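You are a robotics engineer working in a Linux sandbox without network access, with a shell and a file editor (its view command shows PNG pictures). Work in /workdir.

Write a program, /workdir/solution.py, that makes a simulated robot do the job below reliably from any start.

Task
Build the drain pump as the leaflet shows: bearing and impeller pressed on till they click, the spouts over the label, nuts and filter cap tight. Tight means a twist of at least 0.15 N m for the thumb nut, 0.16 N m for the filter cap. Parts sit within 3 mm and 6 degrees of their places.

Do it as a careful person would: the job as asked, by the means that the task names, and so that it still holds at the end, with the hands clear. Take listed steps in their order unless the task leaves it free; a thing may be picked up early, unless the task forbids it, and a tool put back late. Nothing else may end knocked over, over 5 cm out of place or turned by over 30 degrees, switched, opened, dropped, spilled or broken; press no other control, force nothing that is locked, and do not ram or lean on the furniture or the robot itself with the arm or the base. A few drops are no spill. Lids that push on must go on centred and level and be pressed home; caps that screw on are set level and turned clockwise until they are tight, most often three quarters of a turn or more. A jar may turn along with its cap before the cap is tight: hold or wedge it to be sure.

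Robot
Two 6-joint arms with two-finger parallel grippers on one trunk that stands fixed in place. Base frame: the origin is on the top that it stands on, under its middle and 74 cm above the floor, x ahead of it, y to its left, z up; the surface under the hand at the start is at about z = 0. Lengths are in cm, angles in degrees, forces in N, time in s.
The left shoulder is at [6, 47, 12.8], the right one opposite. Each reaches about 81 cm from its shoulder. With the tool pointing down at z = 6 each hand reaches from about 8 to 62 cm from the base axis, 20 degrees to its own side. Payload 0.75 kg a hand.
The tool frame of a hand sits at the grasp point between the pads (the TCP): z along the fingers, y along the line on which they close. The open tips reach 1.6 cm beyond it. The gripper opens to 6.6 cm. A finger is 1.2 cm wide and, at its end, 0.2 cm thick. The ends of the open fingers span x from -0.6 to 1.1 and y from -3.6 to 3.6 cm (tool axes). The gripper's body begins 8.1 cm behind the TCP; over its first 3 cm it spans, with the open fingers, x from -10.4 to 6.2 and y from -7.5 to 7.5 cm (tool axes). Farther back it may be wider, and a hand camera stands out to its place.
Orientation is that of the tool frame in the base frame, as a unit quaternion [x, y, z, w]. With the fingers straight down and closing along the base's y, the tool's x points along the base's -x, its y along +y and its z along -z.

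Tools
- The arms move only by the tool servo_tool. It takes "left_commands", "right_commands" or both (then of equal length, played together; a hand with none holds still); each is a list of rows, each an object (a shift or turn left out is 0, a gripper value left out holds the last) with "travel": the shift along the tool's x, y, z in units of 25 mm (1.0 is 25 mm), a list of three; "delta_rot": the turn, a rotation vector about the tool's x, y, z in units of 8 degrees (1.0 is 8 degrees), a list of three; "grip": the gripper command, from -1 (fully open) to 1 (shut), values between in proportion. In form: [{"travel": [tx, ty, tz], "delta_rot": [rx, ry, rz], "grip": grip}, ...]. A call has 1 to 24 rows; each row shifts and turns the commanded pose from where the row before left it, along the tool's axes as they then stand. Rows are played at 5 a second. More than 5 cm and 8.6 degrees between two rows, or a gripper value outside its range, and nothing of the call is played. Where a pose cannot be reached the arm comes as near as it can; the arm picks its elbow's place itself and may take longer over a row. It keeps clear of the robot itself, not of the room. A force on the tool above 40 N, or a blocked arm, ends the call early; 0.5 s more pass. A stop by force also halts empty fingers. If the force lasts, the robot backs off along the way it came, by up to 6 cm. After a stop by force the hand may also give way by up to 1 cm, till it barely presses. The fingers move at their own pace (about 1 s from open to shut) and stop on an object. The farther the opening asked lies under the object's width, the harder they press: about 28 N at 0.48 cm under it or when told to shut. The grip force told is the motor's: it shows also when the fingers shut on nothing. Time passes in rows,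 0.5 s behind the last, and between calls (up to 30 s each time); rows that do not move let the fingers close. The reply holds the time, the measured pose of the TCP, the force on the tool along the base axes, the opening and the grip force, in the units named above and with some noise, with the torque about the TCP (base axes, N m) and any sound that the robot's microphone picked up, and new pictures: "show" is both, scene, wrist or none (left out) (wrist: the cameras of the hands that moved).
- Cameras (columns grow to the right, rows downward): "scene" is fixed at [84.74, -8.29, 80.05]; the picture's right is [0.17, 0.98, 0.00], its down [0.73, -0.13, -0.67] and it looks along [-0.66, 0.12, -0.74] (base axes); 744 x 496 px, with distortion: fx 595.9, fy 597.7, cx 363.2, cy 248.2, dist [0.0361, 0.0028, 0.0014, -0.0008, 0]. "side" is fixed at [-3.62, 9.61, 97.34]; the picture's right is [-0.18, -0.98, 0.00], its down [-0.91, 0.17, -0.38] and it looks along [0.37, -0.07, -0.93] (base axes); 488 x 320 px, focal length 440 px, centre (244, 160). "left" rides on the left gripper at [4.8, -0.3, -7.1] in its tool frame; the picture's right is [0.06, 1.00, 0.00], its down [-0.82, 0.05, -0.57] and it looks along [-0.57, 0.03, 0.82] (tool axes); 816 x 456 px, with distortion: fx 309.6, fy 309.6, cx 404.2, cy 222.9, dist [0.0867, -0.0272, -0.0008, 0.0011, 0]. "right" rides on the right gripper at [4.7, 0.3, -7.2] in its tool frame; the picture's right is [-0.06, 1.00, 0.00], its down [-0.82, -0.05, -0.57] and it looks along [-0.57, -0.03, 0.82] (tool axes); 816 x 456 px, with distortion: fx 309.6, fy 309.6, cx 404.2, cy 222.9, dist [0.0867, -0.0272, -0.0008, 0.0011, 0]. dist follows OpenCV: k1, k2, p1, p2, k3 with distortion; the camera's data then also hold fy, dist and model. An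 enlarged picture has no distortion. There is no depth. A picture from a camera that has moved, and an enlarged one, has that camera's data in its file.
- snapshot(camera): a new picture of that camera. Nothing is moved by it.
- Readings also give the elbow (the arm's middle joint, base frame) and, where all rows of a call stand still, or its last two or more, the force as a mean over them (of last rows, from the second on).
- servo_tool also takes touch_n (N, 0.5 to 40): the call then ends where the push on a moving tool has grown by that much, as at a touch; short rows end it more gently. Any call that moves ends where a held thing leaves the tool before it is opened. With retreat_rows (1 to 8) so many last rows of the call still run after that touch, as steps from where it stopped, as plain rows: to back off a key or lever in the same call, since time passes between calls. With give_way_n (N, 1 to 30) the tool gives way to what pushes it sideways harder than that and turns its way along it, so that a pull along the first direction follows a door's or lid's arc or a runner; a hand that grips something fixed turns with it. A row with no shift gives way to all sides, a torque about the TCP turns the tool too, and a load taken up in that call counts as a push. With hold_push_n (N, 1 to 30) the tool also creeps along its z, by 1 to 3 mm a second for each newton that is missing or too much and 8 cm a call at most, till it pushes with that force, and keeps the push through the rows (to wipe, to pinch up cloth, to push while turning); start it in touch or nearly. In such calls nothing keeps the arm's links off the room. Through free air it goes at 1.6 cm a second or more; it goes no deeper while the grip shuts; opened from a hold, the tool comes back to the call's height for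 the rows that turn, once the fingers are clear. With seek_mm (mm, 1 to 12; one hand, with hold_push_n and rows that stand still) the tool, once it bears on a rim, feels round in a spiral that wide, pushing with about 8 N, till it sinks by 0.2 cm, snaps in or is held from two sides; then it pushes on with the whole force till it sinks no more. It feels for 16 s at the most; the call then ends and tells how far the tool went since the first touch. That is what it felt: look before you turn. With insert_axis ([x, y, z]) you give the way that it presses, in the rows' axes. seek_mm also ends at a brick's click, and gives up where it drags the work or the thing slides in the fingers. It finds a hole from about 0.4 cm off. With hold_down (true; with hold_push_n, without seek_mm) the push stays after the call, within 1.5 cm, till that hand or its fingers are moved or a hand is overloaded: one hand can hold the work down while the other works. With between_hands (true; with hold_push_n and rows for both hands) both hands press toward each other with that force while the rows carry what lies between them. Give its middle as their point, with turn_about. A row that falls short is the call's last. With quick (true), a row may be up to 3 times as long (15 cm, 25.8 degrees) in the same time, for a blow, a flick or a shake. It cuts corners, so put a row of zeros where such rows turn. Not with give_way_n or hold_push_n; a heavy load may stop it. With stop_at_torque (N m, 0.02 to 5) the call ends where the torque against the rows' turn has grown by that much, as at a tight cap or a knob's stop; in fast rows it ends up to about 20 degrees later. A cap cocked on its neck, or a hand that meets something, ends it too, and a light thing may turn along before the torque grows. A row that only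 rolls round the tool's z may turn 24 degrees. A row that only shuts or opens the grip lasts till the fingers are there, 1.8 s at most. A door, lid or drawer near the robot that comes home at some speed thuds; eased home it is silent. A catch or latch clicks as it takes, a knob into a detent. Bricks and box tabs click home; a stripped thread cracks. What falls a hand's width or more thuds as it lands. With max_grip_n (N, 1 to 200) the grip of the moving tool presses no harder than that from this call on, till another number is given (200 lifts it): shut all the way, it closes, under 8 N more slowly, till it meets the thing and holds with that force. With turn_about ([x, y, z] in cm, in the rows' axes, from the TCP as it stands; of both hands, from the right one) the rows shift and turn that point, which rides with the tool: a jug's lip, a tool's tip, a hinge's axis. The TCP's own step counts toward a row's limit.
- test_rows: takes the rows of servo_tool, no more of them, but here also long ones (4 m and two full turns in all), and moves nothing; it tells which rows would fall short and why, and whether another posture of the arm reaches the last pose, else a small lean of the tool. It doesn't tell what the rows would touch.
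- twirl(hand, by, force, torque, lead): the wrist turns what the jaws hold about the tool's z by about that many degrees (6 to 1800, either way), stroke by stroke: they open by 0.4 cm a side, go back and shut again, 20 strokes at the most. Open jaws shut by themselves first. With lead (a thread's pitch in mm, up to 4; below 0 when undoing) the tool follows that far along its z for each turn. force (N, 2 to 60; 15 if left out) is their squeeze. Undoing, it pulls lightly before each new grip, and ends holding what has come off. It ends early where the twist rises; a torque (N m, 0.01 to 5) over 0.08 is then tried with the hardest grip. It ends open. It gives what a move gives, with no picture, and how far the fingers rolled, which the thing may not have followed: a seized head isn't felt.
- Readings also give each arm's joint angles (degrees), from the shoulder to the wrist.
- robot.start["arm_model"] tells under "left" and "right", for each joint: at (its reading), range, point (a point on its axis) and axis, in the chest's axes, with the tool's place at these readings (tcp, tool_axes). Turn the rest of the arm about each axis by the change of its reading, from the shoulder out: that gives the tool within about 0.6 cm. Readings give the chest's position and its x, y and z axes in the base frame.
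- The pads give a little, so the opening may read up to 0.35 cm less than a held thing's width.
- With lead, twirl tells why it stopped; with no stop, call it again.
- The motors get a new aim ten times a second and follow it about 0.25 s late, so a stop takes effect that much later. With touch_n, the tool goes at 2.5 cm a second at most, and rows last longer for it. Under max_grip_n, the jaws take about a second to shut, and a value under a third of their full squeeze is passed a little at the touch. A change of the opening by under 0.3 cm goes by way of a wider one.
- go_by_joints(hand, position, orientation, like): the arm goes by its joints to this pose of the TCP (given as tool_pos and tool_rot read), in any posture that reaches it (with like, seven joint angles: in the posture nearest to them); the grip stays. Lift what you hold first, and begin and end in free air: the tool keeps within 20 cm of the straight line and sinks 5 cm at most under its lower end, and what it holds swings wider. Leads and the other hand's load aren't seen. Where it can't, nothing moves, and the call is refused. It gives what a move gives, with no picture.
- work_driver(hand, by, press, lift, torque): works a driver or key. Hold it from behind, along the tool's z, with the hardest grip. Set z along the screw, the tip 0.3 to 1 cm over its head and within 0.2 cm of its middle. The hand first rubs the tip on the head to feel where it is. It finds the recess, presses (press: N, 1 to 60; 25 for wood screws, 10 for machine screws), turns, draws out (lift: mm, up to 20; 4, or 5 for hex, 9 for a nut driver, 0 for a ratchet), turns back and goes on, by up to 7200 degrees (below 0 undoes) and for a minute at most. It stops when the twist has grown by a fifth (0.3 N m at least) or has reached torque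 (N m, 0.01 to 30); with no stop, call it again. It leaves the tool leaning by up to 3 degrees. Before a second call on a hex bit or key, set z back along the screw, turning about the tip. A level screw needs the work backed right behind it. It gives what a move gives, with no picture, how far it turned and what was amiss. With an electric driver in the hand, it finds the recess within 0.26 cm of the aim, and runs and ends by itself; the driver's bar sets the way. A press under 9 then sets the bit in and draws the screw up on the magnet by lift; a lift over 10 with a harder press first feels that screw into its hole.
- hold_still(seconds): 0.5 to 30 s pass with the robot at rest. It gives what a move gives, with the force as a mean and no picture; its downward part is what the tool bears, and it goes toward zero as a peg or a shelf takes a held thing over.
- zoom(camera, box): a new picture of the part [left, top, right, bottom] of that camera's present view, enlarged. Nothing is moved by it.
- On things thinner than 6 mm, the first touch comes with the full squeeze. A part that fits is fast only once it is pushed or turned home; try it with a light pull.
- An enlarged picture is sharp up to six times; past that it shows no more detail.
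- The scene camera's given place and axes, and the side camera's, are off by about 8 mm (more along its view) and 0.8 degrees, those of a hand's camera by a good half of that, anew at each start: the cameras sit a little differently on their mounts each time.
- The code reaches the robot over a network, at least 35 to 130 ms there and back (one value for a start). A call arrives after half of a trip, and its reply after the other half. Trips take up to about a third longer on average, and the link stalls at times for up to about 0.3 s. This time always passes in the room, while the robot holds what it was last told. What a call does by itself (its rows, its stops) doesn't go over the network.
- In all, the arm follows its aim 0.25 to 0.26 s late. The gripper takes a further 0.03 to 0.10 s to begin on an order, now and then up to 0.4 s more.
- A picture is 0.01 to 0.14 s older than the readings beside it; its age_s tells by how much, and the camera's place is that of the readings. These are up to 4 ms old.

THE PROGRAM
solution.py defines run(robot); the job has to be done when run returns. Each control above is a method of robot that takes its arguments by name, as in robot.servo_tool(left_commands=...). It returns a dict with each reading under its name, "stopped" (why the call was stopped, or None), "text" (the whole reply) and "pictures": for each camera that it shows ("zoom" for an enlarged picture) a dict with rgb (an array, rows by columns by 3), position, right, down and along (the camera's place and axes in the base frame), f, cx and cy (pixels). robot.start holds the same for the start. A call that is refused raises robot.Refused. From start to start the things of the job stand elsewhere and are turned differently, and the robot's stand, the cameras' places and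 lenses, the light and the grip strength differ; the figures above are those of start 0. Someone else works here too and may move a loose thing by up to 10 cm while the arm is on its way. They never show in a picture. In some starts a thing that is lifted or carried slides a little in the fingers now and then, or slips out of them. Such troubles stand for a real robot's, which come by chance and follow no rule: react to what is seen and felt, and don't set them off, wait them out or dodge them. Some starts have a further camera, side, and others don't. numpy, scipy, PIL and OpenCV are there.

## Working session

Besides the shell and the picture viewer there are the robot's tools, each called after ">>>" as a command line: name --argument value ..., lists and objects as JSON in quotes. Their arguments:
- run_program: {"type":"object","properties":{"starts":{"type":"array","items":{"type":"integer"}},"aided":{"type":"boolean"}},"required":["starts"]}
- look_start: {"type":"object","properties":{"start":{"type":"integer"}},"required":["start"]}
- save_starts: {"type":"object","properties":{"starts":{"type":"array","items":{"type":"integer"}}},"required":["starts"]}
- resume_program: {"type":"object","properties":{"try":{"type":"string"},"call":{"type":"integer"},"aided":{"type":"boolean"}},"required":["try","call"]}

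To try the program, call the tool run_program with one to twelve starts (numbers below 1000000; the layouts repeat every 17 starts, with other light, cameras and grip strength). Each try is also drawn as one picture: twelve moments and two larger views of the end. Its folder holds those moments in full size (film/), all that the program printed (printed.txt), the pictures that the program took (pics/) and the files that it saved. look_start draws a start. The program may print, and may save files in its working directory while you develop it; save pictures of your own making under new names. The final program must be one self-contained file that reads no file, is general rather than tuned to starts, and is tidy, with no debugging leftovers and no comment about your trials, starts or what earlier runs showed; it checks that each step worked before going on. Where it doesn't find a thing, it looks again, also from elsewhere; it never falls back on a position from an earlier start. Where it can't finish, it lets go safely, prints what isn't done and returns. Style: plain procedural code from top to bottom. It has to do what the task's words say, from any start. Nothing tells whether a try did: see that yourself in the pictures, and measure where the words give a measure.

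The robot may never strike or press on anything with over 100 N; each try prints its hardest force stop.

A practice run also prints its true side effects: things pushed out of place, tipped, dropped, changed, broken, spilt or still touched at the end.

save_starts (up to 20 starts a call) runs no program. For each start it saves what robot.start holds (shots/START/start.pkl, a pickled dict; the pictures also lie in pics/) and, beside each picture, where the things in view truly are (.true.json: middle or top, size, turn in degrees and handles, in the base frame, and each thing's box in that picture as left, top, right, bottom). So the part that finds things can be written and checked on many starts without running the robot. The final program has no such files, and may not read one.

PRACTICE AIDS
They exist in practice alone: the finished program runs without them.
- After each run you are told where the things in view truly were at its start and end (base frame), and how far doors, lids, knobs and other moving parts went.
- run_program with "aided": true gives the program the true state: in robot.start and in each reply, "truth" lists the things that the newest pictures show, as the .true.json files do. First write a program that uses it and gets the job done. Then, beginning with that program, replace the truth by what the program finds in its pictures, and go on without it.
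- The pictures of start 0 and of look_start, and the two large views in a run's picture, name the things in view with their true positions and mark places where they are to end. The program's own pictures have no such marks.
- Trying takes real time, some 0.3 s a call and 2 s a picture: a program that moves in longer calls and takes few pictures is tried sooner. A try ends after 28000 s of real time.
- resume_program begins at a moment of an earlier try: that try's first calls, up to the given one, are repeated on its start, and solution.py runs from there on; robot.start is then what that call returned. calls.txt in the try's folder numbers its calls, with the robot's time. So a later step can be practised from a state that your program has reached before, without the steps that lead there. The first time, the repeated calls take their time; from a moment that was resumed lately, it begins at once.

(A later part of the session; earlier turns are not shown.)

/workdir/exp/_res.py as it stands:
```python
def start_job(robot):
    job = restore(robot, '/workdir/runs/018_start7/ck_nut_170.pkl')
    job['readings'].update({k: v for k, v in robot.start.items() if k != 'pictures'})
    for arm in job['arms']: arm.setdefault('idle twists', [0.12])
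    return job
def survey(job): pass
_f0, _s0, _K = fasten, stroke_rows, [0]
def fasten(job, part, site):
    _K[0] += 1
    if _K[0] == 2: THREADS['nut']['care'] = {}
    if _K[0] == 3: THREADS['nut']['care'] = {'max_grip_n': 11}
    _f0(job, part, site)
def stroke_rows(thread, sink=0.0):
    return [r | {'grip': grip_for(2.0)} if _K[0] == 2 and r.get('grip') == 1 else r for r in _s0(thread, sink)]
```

>>> run_program --starts '[0,2,3,5,7,8,10,11,13,14,15,16]' --aided true

```text
start 0: the program ran to its end; ended at 774 s after 702 calls; force stops 0; side effects: none; picture: runs/024_start0/film.png
truly, at the start (base frame, cm): pump motor middle [27.2, 5.6, 5.6], turned 97.0 degrees; magnet rotor middle [27.6, 18.1, 4.0], turned -60.0 degrees; seal ring middle [34.3, 19.2, 2.0], turned -89.0 degrees; pump housing middle [40.6, -14.3, 4.7], turned -84.0 degrees; fluff filter middle [16.7, 34.2, 3.5], turned 163.0 degrees; brass bearing middle [34.7, 26.0, 1.5], turned 25.0 degrees; impeller middle [41.0, 19.5, 1.7], turned 29.0 degrees; thumb nut middle [22.3, -32.2, 1.7], turned 97.0 degrees; thumb nut middle [37.9, -3.2, 1.7], turned 132.0 degrees; thumb nut middle [16.9, -24.1, 1.7], turned 46.0 degrees; filter cap middle [24.1, -7.9, 2.9], turned -147.0 degrees; drain pump kit board middle [43.1, 0.8, 0.9], turned -89.0 degrees; leaflet middle [60.2, 1.1, 14.2], turned -89.0 degrees
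truly, at the end (base frame, cm): pump motor middle [22.3, -1.0, 5.6], turned 135.0 degrees; magnet rotor middle [32.0, 13.7, 1.9], turned -40.0 degrees; seal ring middle [34.6, 20.1, 2.0], turned -89.0 degrees; pump housing middle [40.5, -14.3, 4.7], turned -84.0 degrees; fluff filter middle [16.7, 34.2, 3.5], turned 163.0 degrees; brass bearing middle [34.7, 26.0, 1.5], turned 25.0 degrees; impeller middle [41.0, 19.5, 1.7], turned 29.0 degrees; thumb nut middle [22.3, -32.2, 1.7], turned 97.0 degrees; thumb nut middle [37.9, -3.2, 1.7], turned 132.0 degrees; thumb nut middle [16.9, -24.1, 1.7], turned 46.0 degrees; filter cap middle [27.5, -22.7, 2.9], turned -165.0 degrees
PLAN (0, ['rotor', 'ring', 'cap'])
Stopped because the rotor won't go on. Not done: rotor, bearing, impeller, ring, housing, nut, nut, nut, filter, cap.

start 2: the program ran to its end; ended at 2178 s after 1576 calls; force stops 0; side effects: none; picture: runs/024_start2/film.png
truly, at the start (base frame, cm): pump motor middle [18.3, -0.6, 5.6], turned -109.0 degrees; magnet rotor middle [40.4, 17.0, 4.0], turned 112.0 degrees; seal ring middle [33.2, 16.1, 2.0], turned -90.0 degrees; pump housing middle [36.8, -22.9, 4.7], turned -90.0 degrees; fluff filter middle [43.6, 25.3, 3.5], turned 160.0 degrees; brass bearing middle [15.6, 18.5, 1.5], turned 149.0 degrees; impeller middle [35.6, 8.9, 1.7], turned 113.0 degrees; thumb nut middle [18.9, 13.8, 1.7], turned -91.0 degrees; thumb nut middle [41.0, -3.4, 1.7], turned -147.0 degrees; thumb nut middle [35.1, -35.3, 1.7], turned -126.0 degrees; filter cap middle [16.6, -26.4, 2.9], turned -179.0 degrees; drain pump kit board middle [41.5, -2.5, 0.9], turned -90.0 degrees; leaflet middle [58.6, -2.6, 14.2], turned -90.0 degrees
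truly, at the end (base frame, cm): pump motor middle [26.3, -1.3, 5.6], turned -110.0 degrees; magnet rotor middle [25.3, -0.9, 4.6], turned 84.0 degrees; seal ring middle [25.3, -0.9, 5.8], turned -129.0 degrees; pump housing middle [25.3, -0.8, 9.3], turned -110.0 degrees; fluff filter middle [43.6, 25.3, 3.5], turned 160.0 degrees; brass bearing middle [25.3, -0.9, 5.8], turned 109.0 degrees; impeller middle [25.3, -0.9, 7.2], turned 55.0 degrees; thumb nut middle [15.7, 15.7, 1.9], turned -42.0 degrees; thumb nut middle [30.6, -2.8, 9.7], turned 135.0 degrees; thumb nut middle [24.3, 4.6, 9.7], turned -95.0 degrees; filter cap middle [16.6, -26.4, 2.9], turned -179.0 degrees
PLAN (0, ['housing', 'nut', 'filter'])
Stopped because the nut is nowhere to be seen. Not done: nut, filter, cap.

start 3: the program ran to its end; ended at 1116 s after 766 calls; force stops 0; side effects: none; picture: runs/024_start3/film.png
truly, at the start (base frame, cm): pump motor middle [36.7, -6.2, 5.6], turned 154.0 degrees; magnet rotor middle [23.2, -10.2, 4.0], turned 135.0 degrees; seal ring middle [33.0, 13.7, 2.0], turned -92.0 degrees; pump housing middle [35.4, -25.4, 4.7], turned -92.0 degrees; fluff filter middle [22.7, 0.5, 3.5], turned 41.0 degrees; brass bearing middle [43.2, 15.2, 1.5], turned 152.0 degrees; impeller middle [40.2, 27.2, 1.7], turned -110.0 degrees; thumb nut middle [34.1, 6.6, 1.7], turned -89.0 degrees; thumb nut middle [14.9, -33.1, 1.7], turned -125.0 degrees; thumb nut middle [31.8, -37.1, 1.7], turned 100.0 degrees; filter cap middle [38.6, -36.7, 2.9], turned 7.0 degrees; drain pump kit board middle [40.8, -5.1, 0.9], turned -92.0 degrees; leaflet middle [57.8, -5.8, 14.2], turned -92.0 degrees
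truly, at the end (base frame, cm): pump motor middle [23.3, -0.4, 5.6], turned 164.0 degrees; magnet rotor middle [23.6, 0.6, 4.6], turned 139.0 degrees; seal ring middle [23.6, 0.6, 5.8], turned 4.0 degrees; pump housing middle [23.6, 0.6, 9.3], turned 164.0 degrees; fluff filter middle [23.5, 0.6, 11.5], turned 75.0 degrees; brass bearing middle [23.6, 0.6, 5.8], turned 152.0 degrees; impeller middle [23.6, 0.6, 7.2], turned -30.0 degrees; thumb nut middle [29.0, 2.0, 9.7], turned -114.0 degrees; thumb nut middle [19.7, 4.7, 9.7], turned -103.0 degrees; thumb nut middle [22.0, -4.7, 9.7], turned 131.0 degrees; filter cap middle [23.6, 0.6, 13.8], turned 52.0 degrees; drain pump kit board middle [40.8, -5.2, 0.9], turned -92.0 degrees
PLAN (0, ['bearing', 'impeller', 'ring'])

start 5: the program ran to its end; ended at 809 s after 776 calls; force stops 0; side effects: none; picture: runs/024_start5/film.png
truly, at the start (base frame, cm): pump motor middle [38.8, 1.5, 5.6], turned -176.0 degrees; magnet rotor middle [27.4, 6.0, 4.0], turned -38.0 degrees; seal ring middle [34.2, 20.3, 2.0], turned -92.0 degrees; pump housing middle [17.9, -10.2, 4.7], turned -101.0 degrees; fluff filter middle [28.5, 12.6, 3.5], turned 121.0 degrees; brass bearing middle [14.6, 4.5, 1.2], turned -94.0 degrees; impeller middle [25.8, 27.7, 1.7], turned -107.0 degrees; thumb nut middle [17.1, 9.8, 1.7], turned -151.0 degrees; thumb nut middle [15.4, -25.1, 1.7], turned -130.0 degrees; thumb nut middle [31.1, -18.2, 1.7], turned -150.0 degrees; filter cap middle [42.6, -14.3, 2.9], turned -60.0 degrees; drain pump kit board middle [42.1, 1.6, 0.9], turned -92.0 degrees; leaflet middle [59.2, 1.0, 14.2], turned -92.0 degrees
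truly, at the end (base frame, cm): pump motor middle [26.7, 0.5, 5.6], turned -101.0 degrees; magnet rotor middle [31.1, 10.8, 1.9], turned -117.0 degrees; seal ring middle [34.2, 20.3, 2.0], turned -92.0 degrees; pump housing middle [27.4, -35.1, 4.7], turned -101.0 degrees; fluff filter middle [28.4, 15.1, 3.5], turned 118.0 degrees; brass bearing middle [14.6, 4.5, 1.2], turned -94.0 degrees; impeller middle [25.8, 27.7, 1.7], turned -107.0 degrees; thumb nut middle [17.1, 9.8, 1.7], turned -151.0 degrees; thumb nut middle [15.4, -25.1, 1.7], turned -130.0 degrees; thumb nut middle [31.1, -18.2, 1.7], turned -150.0 degrees; filter cap middle [42.6, -14.3, 2.9], turned -60.0 degrees
PLAN (0, ['rotor', 'nut', 'cap'])
Stopped because the rotor won't go on. Not done: rotor, bearing, impeller, ring, housing, nut, nut, nut, filter, cap.

start 7: the program ran to its end; ended at 1270 s after 854 calls; force stops 0; side effects: none; picture: runs/024_start7/film.png
truly, at the start (base frame, cm): pump motor middle [23.8, -3.5, 5.6], turned -166.0 degrees; magnet rotor middle [24.9, -22.1, 4.0], turned -50.0 degrees; seal ring middle [34.1, 14.8, 2.0], turned -91.0 degrees; pump housing middle [37.4, -24.3, 4.7], turned -91.0 degrees; fluff filter middle [29.3, 30.8, 3.5], turned 5.0 degrees; brass bearing middle [25.8, 23.4, 1.5], turned 54.0 degrees; impeller middle [18.1, 24.1, 1.7], turned 129.0 degrees; thumb nut middle [26.8, -42.6, 1.7], turned -94.0 degrees; thumb nut middle [40.6, 3.8, 1.7], turned -9.0 degrees; thumb nut middle [36.1, -15.0, 1.7], turned -113.0 degrees; filter cap middle [18.1, -35.8, 2.9], turned 109.0 degrees; drain pump kit board middle [42.3, -3.8, 0.9], turned -91.0 degrees; leaflet middle [59.4, -4.1, 14.2], turned -91.0 degrees
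truly, at the end (base frame, cm): pump motor middle [22.2, 0.3, 5.6], turned 147.0 degrees; magnet rotor middle [22.8, 1.3, 4.6], turned -100.0 degrees; seal ring middle [22.8, 1.3, 5.8], turned 158.0 degrees; pump housing middle [22.9, 1.3, 9.3], turned 147.0 degrees; fluff filter middle [22.9, 1.3, 11.5], turned 162.0 degrees; brass bearing middle [22.8, 1.2, 5.8], turned -13.0 degrees; impeller middle [22.8, 1.3, 7.2], turned -47.0 degrees; thumb nut middle [20.3, 6.2, 9.7], turned 33.0 degrees; thumb nut middle [28.4, 0.9, 9.7], turned 81.0 degrees; thumb nut middle [19.8, -3.5, 9.7], turned -120.0 degrees; filter cap middle [22.9, 1.3, 13.8], turned 35.0 degrees
PLAN (15, [])

start 8: the program ran to its end; ended at 1187 s after 789 calls; force stops 0; side effects: none; picture: runs/024_start8/film.png
truly, at the start (base frame, cm): pump motor middle [21.8, -10.8, 5.6], turned 180.0 degrees; magnet rotor middle [30.4, 3.3, 4.0], turned -1.0 degrees; seal ring middle [32.1, 11.1, 2.0], turned -87.0 degrees; pump housing middle [31.6, -37.2, 4.7], turned 18.0 degrees; fluff filter middle [34.6, 26.9, 3.5], turned -150.0 degrees; brass bearing middle [26.2, 24.3, 1.5], turned -114.0 degrees; impeller middle [43.7, 1.6, 1.7], turned -86.0 degrees; thumb nut middle [43.6, -34.3, 1.7], turned 56.0 degrees; thumb nut middle [19.7, -23.1, 1.7], turned -69.0 degrees; thumb nut middle [14.8, -32.6, 1.0], turned 137.0 degrees; filter cap middle [40.3, -13.8, 2.9], turned -110.0 degrees; drain pump kit board middle [41.5, -7.0, 0.9], turned -87.0 degrees; leaflet middle [58.6, -6.1, 14.2], turned -87.0 degrees
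truly, at the end (base frame, cm): pump motor middle [23.1, -0.5, 5.6], turned 163.0 degrees; magnet rotor middle [23.4, 0.5, 4.6], turned -25.0 degrees; seal ring middle [23.5, 0.5, 5.8], turned -27.0 degrees; pump housing middle [23.5, 0.6, 9.3], turned 163.0 degrees; fluff filter middle [23.4, 0.6, 11.5], turned 105.0 degrees; brass bearing middle [23.4, 0.5, 5.8], turned -179.0 degrees; impeller middle [23.4, 0.5, 7.2], turned -130.0 degrees; thumb nut middle [28.9, 1.7, 9.7], turned 40.0 degrees; thumb nut middle [21.8, -4.8, 9.7], turned -96.0 degrees; thumb nut middle [19.6, 4.6, 9.7], turned 97.0 degrees; filter cap middle [23.4, 0.5, 13.8], turned -82.0 degrees; drain pump kit board middle [41.6, -6.9, 0.9], turned -87.0 degrees
PLAN (-15, [])

start 10: the program ran to its end; ended at 1201 s after 800 calls; force stops 0; side effects: none; picture: runs/024_start10/film.png
truly, at the start (base frame, cm): pump motor middle [18.9, -22.5, 5.6], turned -43.0 degrees; magnet rotor middle [43.7, -4.1, 4.0], turned 3.0 degrees; seal ring middle [32.2, 14.1, 2.0], turned -90.0 degrees; pump housing middle [38.6, -18.8, 4.7], turned 90.0 degrees; fluff filter middle [37.9, 33.6, 3.5], turned -115.0 degrees; brass bearing middle [34.3, 25.0, 1.5], turned -30.0 degrees; impeller middle [24.1, 13.3, 1.7], turned -48.0 degrees; thumb nut middle [16.3, -2.5, 1.7], turned 94.0 degrees; thumb nut middle [23.6, -10.9, 1.7], turned 109.0 degrees; thumb nut middle [36.6, -30.3, 1.7], turned 130.0 degrees; filter cap middle [26.9, -39.8, 2.9], turned -125.0 degrees; drain pump kit board middle [40.6, -4.5, 0.9], turned -90.0 degrees; leaflet middle [57.6, -4.6, 14.2], turned -90.0 degrees
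truly, at the end (base frame, cm): pump motor middle [26.3, 0.4, 5.6], turned -95.0 degrees; magnet rotor middle [25.2, 0.5, 4.6], turned 89.0 degrees; seal ring middle [25.2, 0.5, 5.8], turned -107.0 degrees; pump housing middle [25.1, 0.5, 9.3], turned -95.0 degrees; fluff filter middle [25.1, 0.6, 11.5], turned -95.0 degrees; impeller middle [25.2, 0.5, 7.2], turned -52.0 degrees; thumb nut middle [22.8, 5.6, 9.7], turned 50.0 degrees; thumb nut middle [30.7, 0.0, 9.7], turned 132.0 degrees; thumb nut middle [21.9, -4.1, 9.7], turned 121.0 degrees; filter cap middle [25.2, 0.5, 13.8], turned -88.0 degrees
PLAN (0, ['impeller', 'housing', 'filter'])

start 11: the program ran to its end; ended at 754 s after 535 calls; force stops 0; side effects: none; picture: runs/024_start11/film.png
truly, at the start (base frame, cm): pump motor middle [30.2, 5.3, 5.6], turned -17.0 degrees; magnet rotor middle [16.1, 24.9, 4.0], turned 22.0 degrees; seal ring middle [33.5, 19.9, 2.0], turned -90.0 degrees; pump housing middle [35.2, -38.0, 4.7], turned -86.0 degrees; fluff filter middle [43.3, 19.5, 3.5], turned -10.0 degrees; brass bearing middle [16.7, -0.4, 1.5], turned 28.0 degrees; impeller middle [36.4, 39.2, 1.7], turned 167.0 degrees; thumb nut middle [34.1, -6.8, 1.7], turned 9.0 degrees; thumb nut middle [42.1, -27.4, 1.7], turned 175.0 degrees; thumb nut middle [39.8, -8.6, 1.7], turned -60.0 degrees; filter cap middle [16.1, -25.8, 2.9], turned 115.0 degrees; drain pump kit board middle [41.9, 1.3, 0.9], turned -90.0 degrees; leaflet middle [59.0, 1.2, 14.2], turned -90.0 degrees
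truly, at the end (base frame, cm): pump motor middle [24.1, -1.3, 5.6], turned -1.0 degrees; magnet rotor middle [24.1, -2.4, 4.6], turned 5.0 degrees; seal ring middle [24.0, -2.4, 5.8], turned 179.0 degrees; pump housing middle [24.1, -2.5, 9.3], turned -1.0 degrees; fluff filter middle [43.3, 19.5, 3.5], turned -10.0 degrees; brass bearing middle [24.1, -2.4, 5.8], turned 56.0 degrees; impeller middle [24.1, -2.4, 7.2], turned 134.0 degrees; thumb nut middle [24.2, 3.2, 9.7], turned 50.0 degrees; thumb nut middle [41.0, -18.6, 1.9], turned 145.0 degrees; thumb nut middle [23.4, 11.2, 1.9], turned -75.0 degrees; filter cap middle [16.1, -25.8, 2.9], turned 115.0 degrees
PLAN (0, ['ring', 'nut', 'nut'])
Stopped because the nut won't go on. Not done: nut, nut, filter, cap.

start 13: the program ran to its end; ended at 1479 s after 945 calls; force stops 1, the hardest at 40 N; side effects: none; picture: runs/024_start13/film.png
truly, at the start (base frame, cm): pump motor middle [36.8, 1.4, 5.6], turned 150.0 degrees; magnet rotor middle [31.9, -10.1, 4.0], turned 60.0 degrees; seal ring middle [34.1, 15.0, 2.0], turned -92.0 degrees; pump housing middle [41.0, -25.2, 4.7], turned 1.0 degrees; fluff filter middle [11.6, 4.6, 1.9], turned -96.0 degrees; brass bearing middle [17.2, 22.7, 1.5], turned 26.0 degrees; impeller middle [15.8, 10.9, 1.7], turned 75.0 degrees; thumb nut middle [25.0, -1.2, 1.7], turned 147.0 degrees; thumb nut middle [22.6, -9.4, 1.7], turned -170.0 degrees; thumb nut middle [16.4, -18.8, 1.7], turned 8.0 degrees; filter cap middle [25.4, -35.7, 2.9], turned -28.0 degrees; drain pump kit board middle [42.0, -3.7, 0.9], turned -92.0 degrees; leaflet middle [59.1, -4.3, 14.2], turned -92.0 degrees
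truly, at the end (base frame, cm): pump motor middle [26.6, -0.6, 5.6], turned 129.0 degrees; magnet rotor middle [27.5, 0.2, 4.6], turned 22.0 degrees; seal ring middle [27.5, 0.1, 5.8], turned -143.0 degrees; pump housing middle [27.5, 0.2, 9.3], turned 128.0 degrees; fluff filter middle [27.5, 0.3, 11.5], turned -21.0 degrees; brass bearing middle [27.5, 0.1, 5.8], turned 31.0 degrees; impeller middle [27.5, 0.2, 7.2], turned 128.0 degrees; thumb nut middle [26.7, 5.7, 9.7], turned 113.0 degrees; thumb nut middle [23.1, -3.4, 9.7], turned 151.0 degrees; thumb nut middle [32.7, -1.9, 9.7], turned -59.0 degrees; filter cap middle [27.4, 0.2, 13.8], turned -87.0 degrees
PLAN (15, [])

start 14: the program ran to its end; ended at 953 s after 626 calls; force stops 0; side effects: none; picture: runs/024_start14/film.png
truly, at the start (base frame, cm): pump motor middle [16.1, 1.0, 5.6], turned 78.0 degrees; magnet rotor middle [24.5, 24.2, 4.0], turned 96.0 degrees; seal ring middle [34.9, 17.3, 2.0], turned -90.0 degrees; pump housing middle [14.8, -21.6, 4.5], turned 168.0 degrees; fluff filter middle [14.7, 15.7, 3.0], turned -121.0 degrees; brass bearing middle [44.3, 6.2, 1.5], turned 35.0 degrees; impeller middle [45.3, 30.0, 1.7], turned -99.0 degrees; thumb nut middle [45.7, 11.3, 1.7], turned 27.0 degrees; thumb nut middle [38.1, -12.2, 1.7], turned -68.0 degrees; thumb nut middle [36.8, -33.9, 1.7], turned 6.0 degrees; filter cap middle [30.6, 0.9, 2.9], turned 136.0 degrees; drain pump kit board middle [43.4, -1.2, 0.9], turned -90.0 degrees; leaflet middle [60.5, -1.3, 14.2], turned -90.0 degrees
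truly, at the end (base frame, cm): pump motor middle [23.2, 4.1, 5.6], turned 25.0 degrees; magnet rotor middle [23.7, 3.1, 4.6], turned 51.0 degrees; seal ring middle [23.7, 3.1, 5.8], turned -110.0 degrees; pump housing middle [23.7, 3.1, 9.3], turned 25.0 degrees; fluff filter middle [23.7, 3.2, 11.5], turned -93.0 degrees; brass bearing middle [23.7, 3.1, 5.8], turned 45.0 degrees; impeller middle [23.7, 3.1, 7.2], turned -139.0 degrees; thumb nut middle [21.3, 8.2, 9.7], turned -35.0 degrees; thumb nut middle [20.5, -1.5, 9.7], turned -84.0 degrees; thumb nut middle [29.3, 2.6, 9.7], turned -43.0 degrees; filter cap middle [23.7, 3.2, 13.8], turned 125.0 degrees
PLAN (-15, [])

start 15: the program ran to its end; ended at 2020 s after 1481 calls; force stops 0; side effects: none; picture: runs/024_start15/film.png
truly, at the start (base frame, cm): pump motor middle [32.0, -4.0, 5.6], turned -121.0 degrees; magnet rotor middle [29.8, 11.0, 4.0], turned 16.0 degrees; seal ring middle [34.3, 16.9, 2.0], turned -90.0 degrees; pump housing middle [38.5, -22.1, 4.7], turned -90.0 degrees; fluff filter middle [23.5, 23.0, 3.5], turned 163.0 degrees; brass bearing middle [17.1, 4.7, 1.5], turned -63.0 degrees; impeller middle [20.4, -6.2, 1.7], turned -97.0 degrees; thumb nut middle [18.6, 12.4, 1.7], turned 46.0 degrees; thumb nut middle [17.8, -13.9, 1.7], turned 8.0 degrees; thumb nut middle [17.0, -27.6, 1.7], turned 117.0 degrees; filter cap middle [36.4, -36.5, 2.9], turned 51.0 degrees; drain pump kit board middle [42.9, -1.6, 0.9], turned -90.0 degrees; leaflet middle [60.0, -1.5, 14.2], turned -90.0 degrees
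truly, at the end (base frame, cm): pump motor middle [25.8, 0.0, 5.6], turned -118.0 degrees; magnet rotor middle [24.8, 0.4, 4.6], turned 14.0 degrees; seal ring middle [24.8, 0.4, 5.8], turned -143.0 degrees; pump housing middle [24.7, 0.5, 9.3], turned -118.0 degrees; fluff filter middle [24.7, 0.3, 11.5], turned 107.0 degrees; brass bearing middle [24.8, 0.5, 5.8], turned -154.0 degrees; impeller middle [24.8, 0.4, 7.2], turned -88.0 degrees; thumb nut middle [24.6, 6.1, 9.7], turned -36.0 degrees; thumb nut middle [20.1, -2.5, 9.7], turned -45.0 degrees; thumb nut middle [29.8, -2.1, 9.7], turned 40.0 degrees; filter cap middle [24.8, 0.4, 13.8], turned 103.0 degrees
PLAN (0, ['rotor', 'bearing', 'cap'])

start 16: the program ran to its end; ended at 800 s after 480 calls; force stops 0; side effects: none; picture: runs/024_start16/film.png
truly, at the start (base frame, cm): pump motor middle [17.2, 2.1, 5.7], turned -90.0 degrees; magnet rotor middle [42.7, 1.3, 4.0], turned -82.0 degrees; seal ring middle [35.3, 17.6, 2.0], turned -90.0 degrees; pump housing middle [43.2, -29.0, 4.7], turned 174.0 degrees; fluff filter middle [35.8, 2.4, 3.5], turned 152.0 degrees; brass bearing middle [28.8, -6.7, 1.5], turned 37.0 degrees; impeller middle [43.6, 13.1, 1.7], turned -175.0 degrees; thumb nut middle [29.7, -35.6, 1.7], turned -153.0 degrees; thumb nut middle [37.8, -9.7, 1.7], turned -35.0 degrees; thumb nut middle [26.7, -11.7, 1.7], turned -46.0 degrees; filter cap middle [18.5, -29.7, 2.9], turned 133.0 degrees; drain pump kit board middle [43.8, -0.9, 0.9], turned -90.0 degrees; leaflet middle [60.9, -0.9, 14.2], turned -90.0 degrees
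truly, at the end (base frame, cm): pump motor middle [22.3, 0.8, 5.6], turned 29.0 degrees; magnet rotor middle [22.8, -0.1, 4.6], turned -105.0 degrees; seal ring middle [22.9, -0.1, 5.8], turned -100.0 degrees; pump housing middle [29.1, -9.0, 6.0], turned -9.0 degrees; fluff filter middle [35.8, 2.4, 3.5], turned 152.0 degrees; brass bearing middle [22.8, -0.2, 5.8], turned -57.0 degrees; impeller middle [22.8, -0.1, 7.2], turned 59.0 degrees; thumb nut middle [29.7, -35.6, 1.7], turned -153.0 degrees; thumb nut middle [37.8, -9.7, 1.7], turned -35.0 degrees; thumb nut middle [26.6, -11.8, 1.7], turned -47.0 degrees; filter cap middle [18.5, -29.7, 2.9], turned 133.0 degrees
PLAN (0, ['impeller', 'filter', 'housing'])
Stopped because the housing is nowhere to be seen. Not done: housing, nut, nut, nut, filter, cap.
```

```bash
cd /workdir && ls && ls runs | tail -30 && wc -l src/*.py && cat build.sh nl.sh resume.sh
```

```text
a.pkl
b.pkl
build.sh
cal.pkl
cs.py
dev.py
dimfit.py
ed.py
exp
hs.py
ins.py
lg.sh
mock.py
mont.py
motor_fit.pkl
mv.py
nl.sh
old
pics
pmodels.py
rc.py
resume.sh
rp.py
runs
shots
solution.py
sp.py
src
src_020
src_022
src_023
st.py
start0
t1.py
t10.py
t11.py
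t12.py
t13.py
t14.py
t2.py
t3.py
t4.py
t5.py
t6.py
t7.py
t8.py
t9.py
tv.py
two.py
022_start3
022_start4
022_start5
022_start6
022_start8
022_start9
023_start34
023_start36
023_start37
023_start39
023_start41
023_start42
023_start44
023_start45
023_start47
023_start48
023_start49
023_start50
024_start0
024_start10
024_start11
024_start13
024_start14
024_start15
024_start16
024_start2
024_start3
024_start5
024_start7
024_start8
   90 src/a_head.py
  112 src/b_geom.py
   94 src/c_models.py
  210 src/d_fit.py
  185 src/e_arm.py
  271 src/f_see.py
  117 src/g_room.py
  191 src/h_find.py
  248 src/i_hand.py
  286 src/j_fit.py
   59 src/k_main.py
   66 src/trace.py
 1929 total
#!/bin/sh
# build.sh [exp] : dev build ; build.sh final : clean build
cd /workdir
if [ "$1" = final ]; then cat src/[a-k]_*.py | grep -v '# DEV$' > solution.py
else cat src/[a-k]_*.py src/trace.py ${1:+exp/$1.py} > solution.py; fi
python -c "import ast;ast.parse(open('solution.py').read())" && wc -l solution.py
#!/bin/sh
# nl.sh RUN from_call to_call : compact log
awk -v a=$2 -v b=${3:-99999} '{n=substr($1,2)+0; if(n>=a&&n<=b)print}' runs/$1/log.txt | sed 's/ gf [0-9.]*//; s/servo_tool stopped//; s/; the commanded pose is now the measured one//; s/np.float64//g; s/array//g; s/ q \[.* \([-0-9.]*\) *\]$/ q6 \1/; s/  */ /g' | grep -v "TRUTH [a-z]" | cut -c1-${W:-190}
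#!/bin/sh
# resume.sh RUN CALL [extra exp] : dev build that continues from a checkpoint
cd /workdir
cat > exp/_res.py <<EOT
def start_job(robot):
    job = restore(robot, '$(ls /workdir/runs/$1/ck_*_$2.pkl | head -1)')
    job['readings'].update({k: v for k, v in robot.start.items() if k != 'pictures'})

    return job
def survey(job): pass
EOT
[ -n "$3" ] && cat exp/$3.py >> exp/_res.py
./build.sh _res
```

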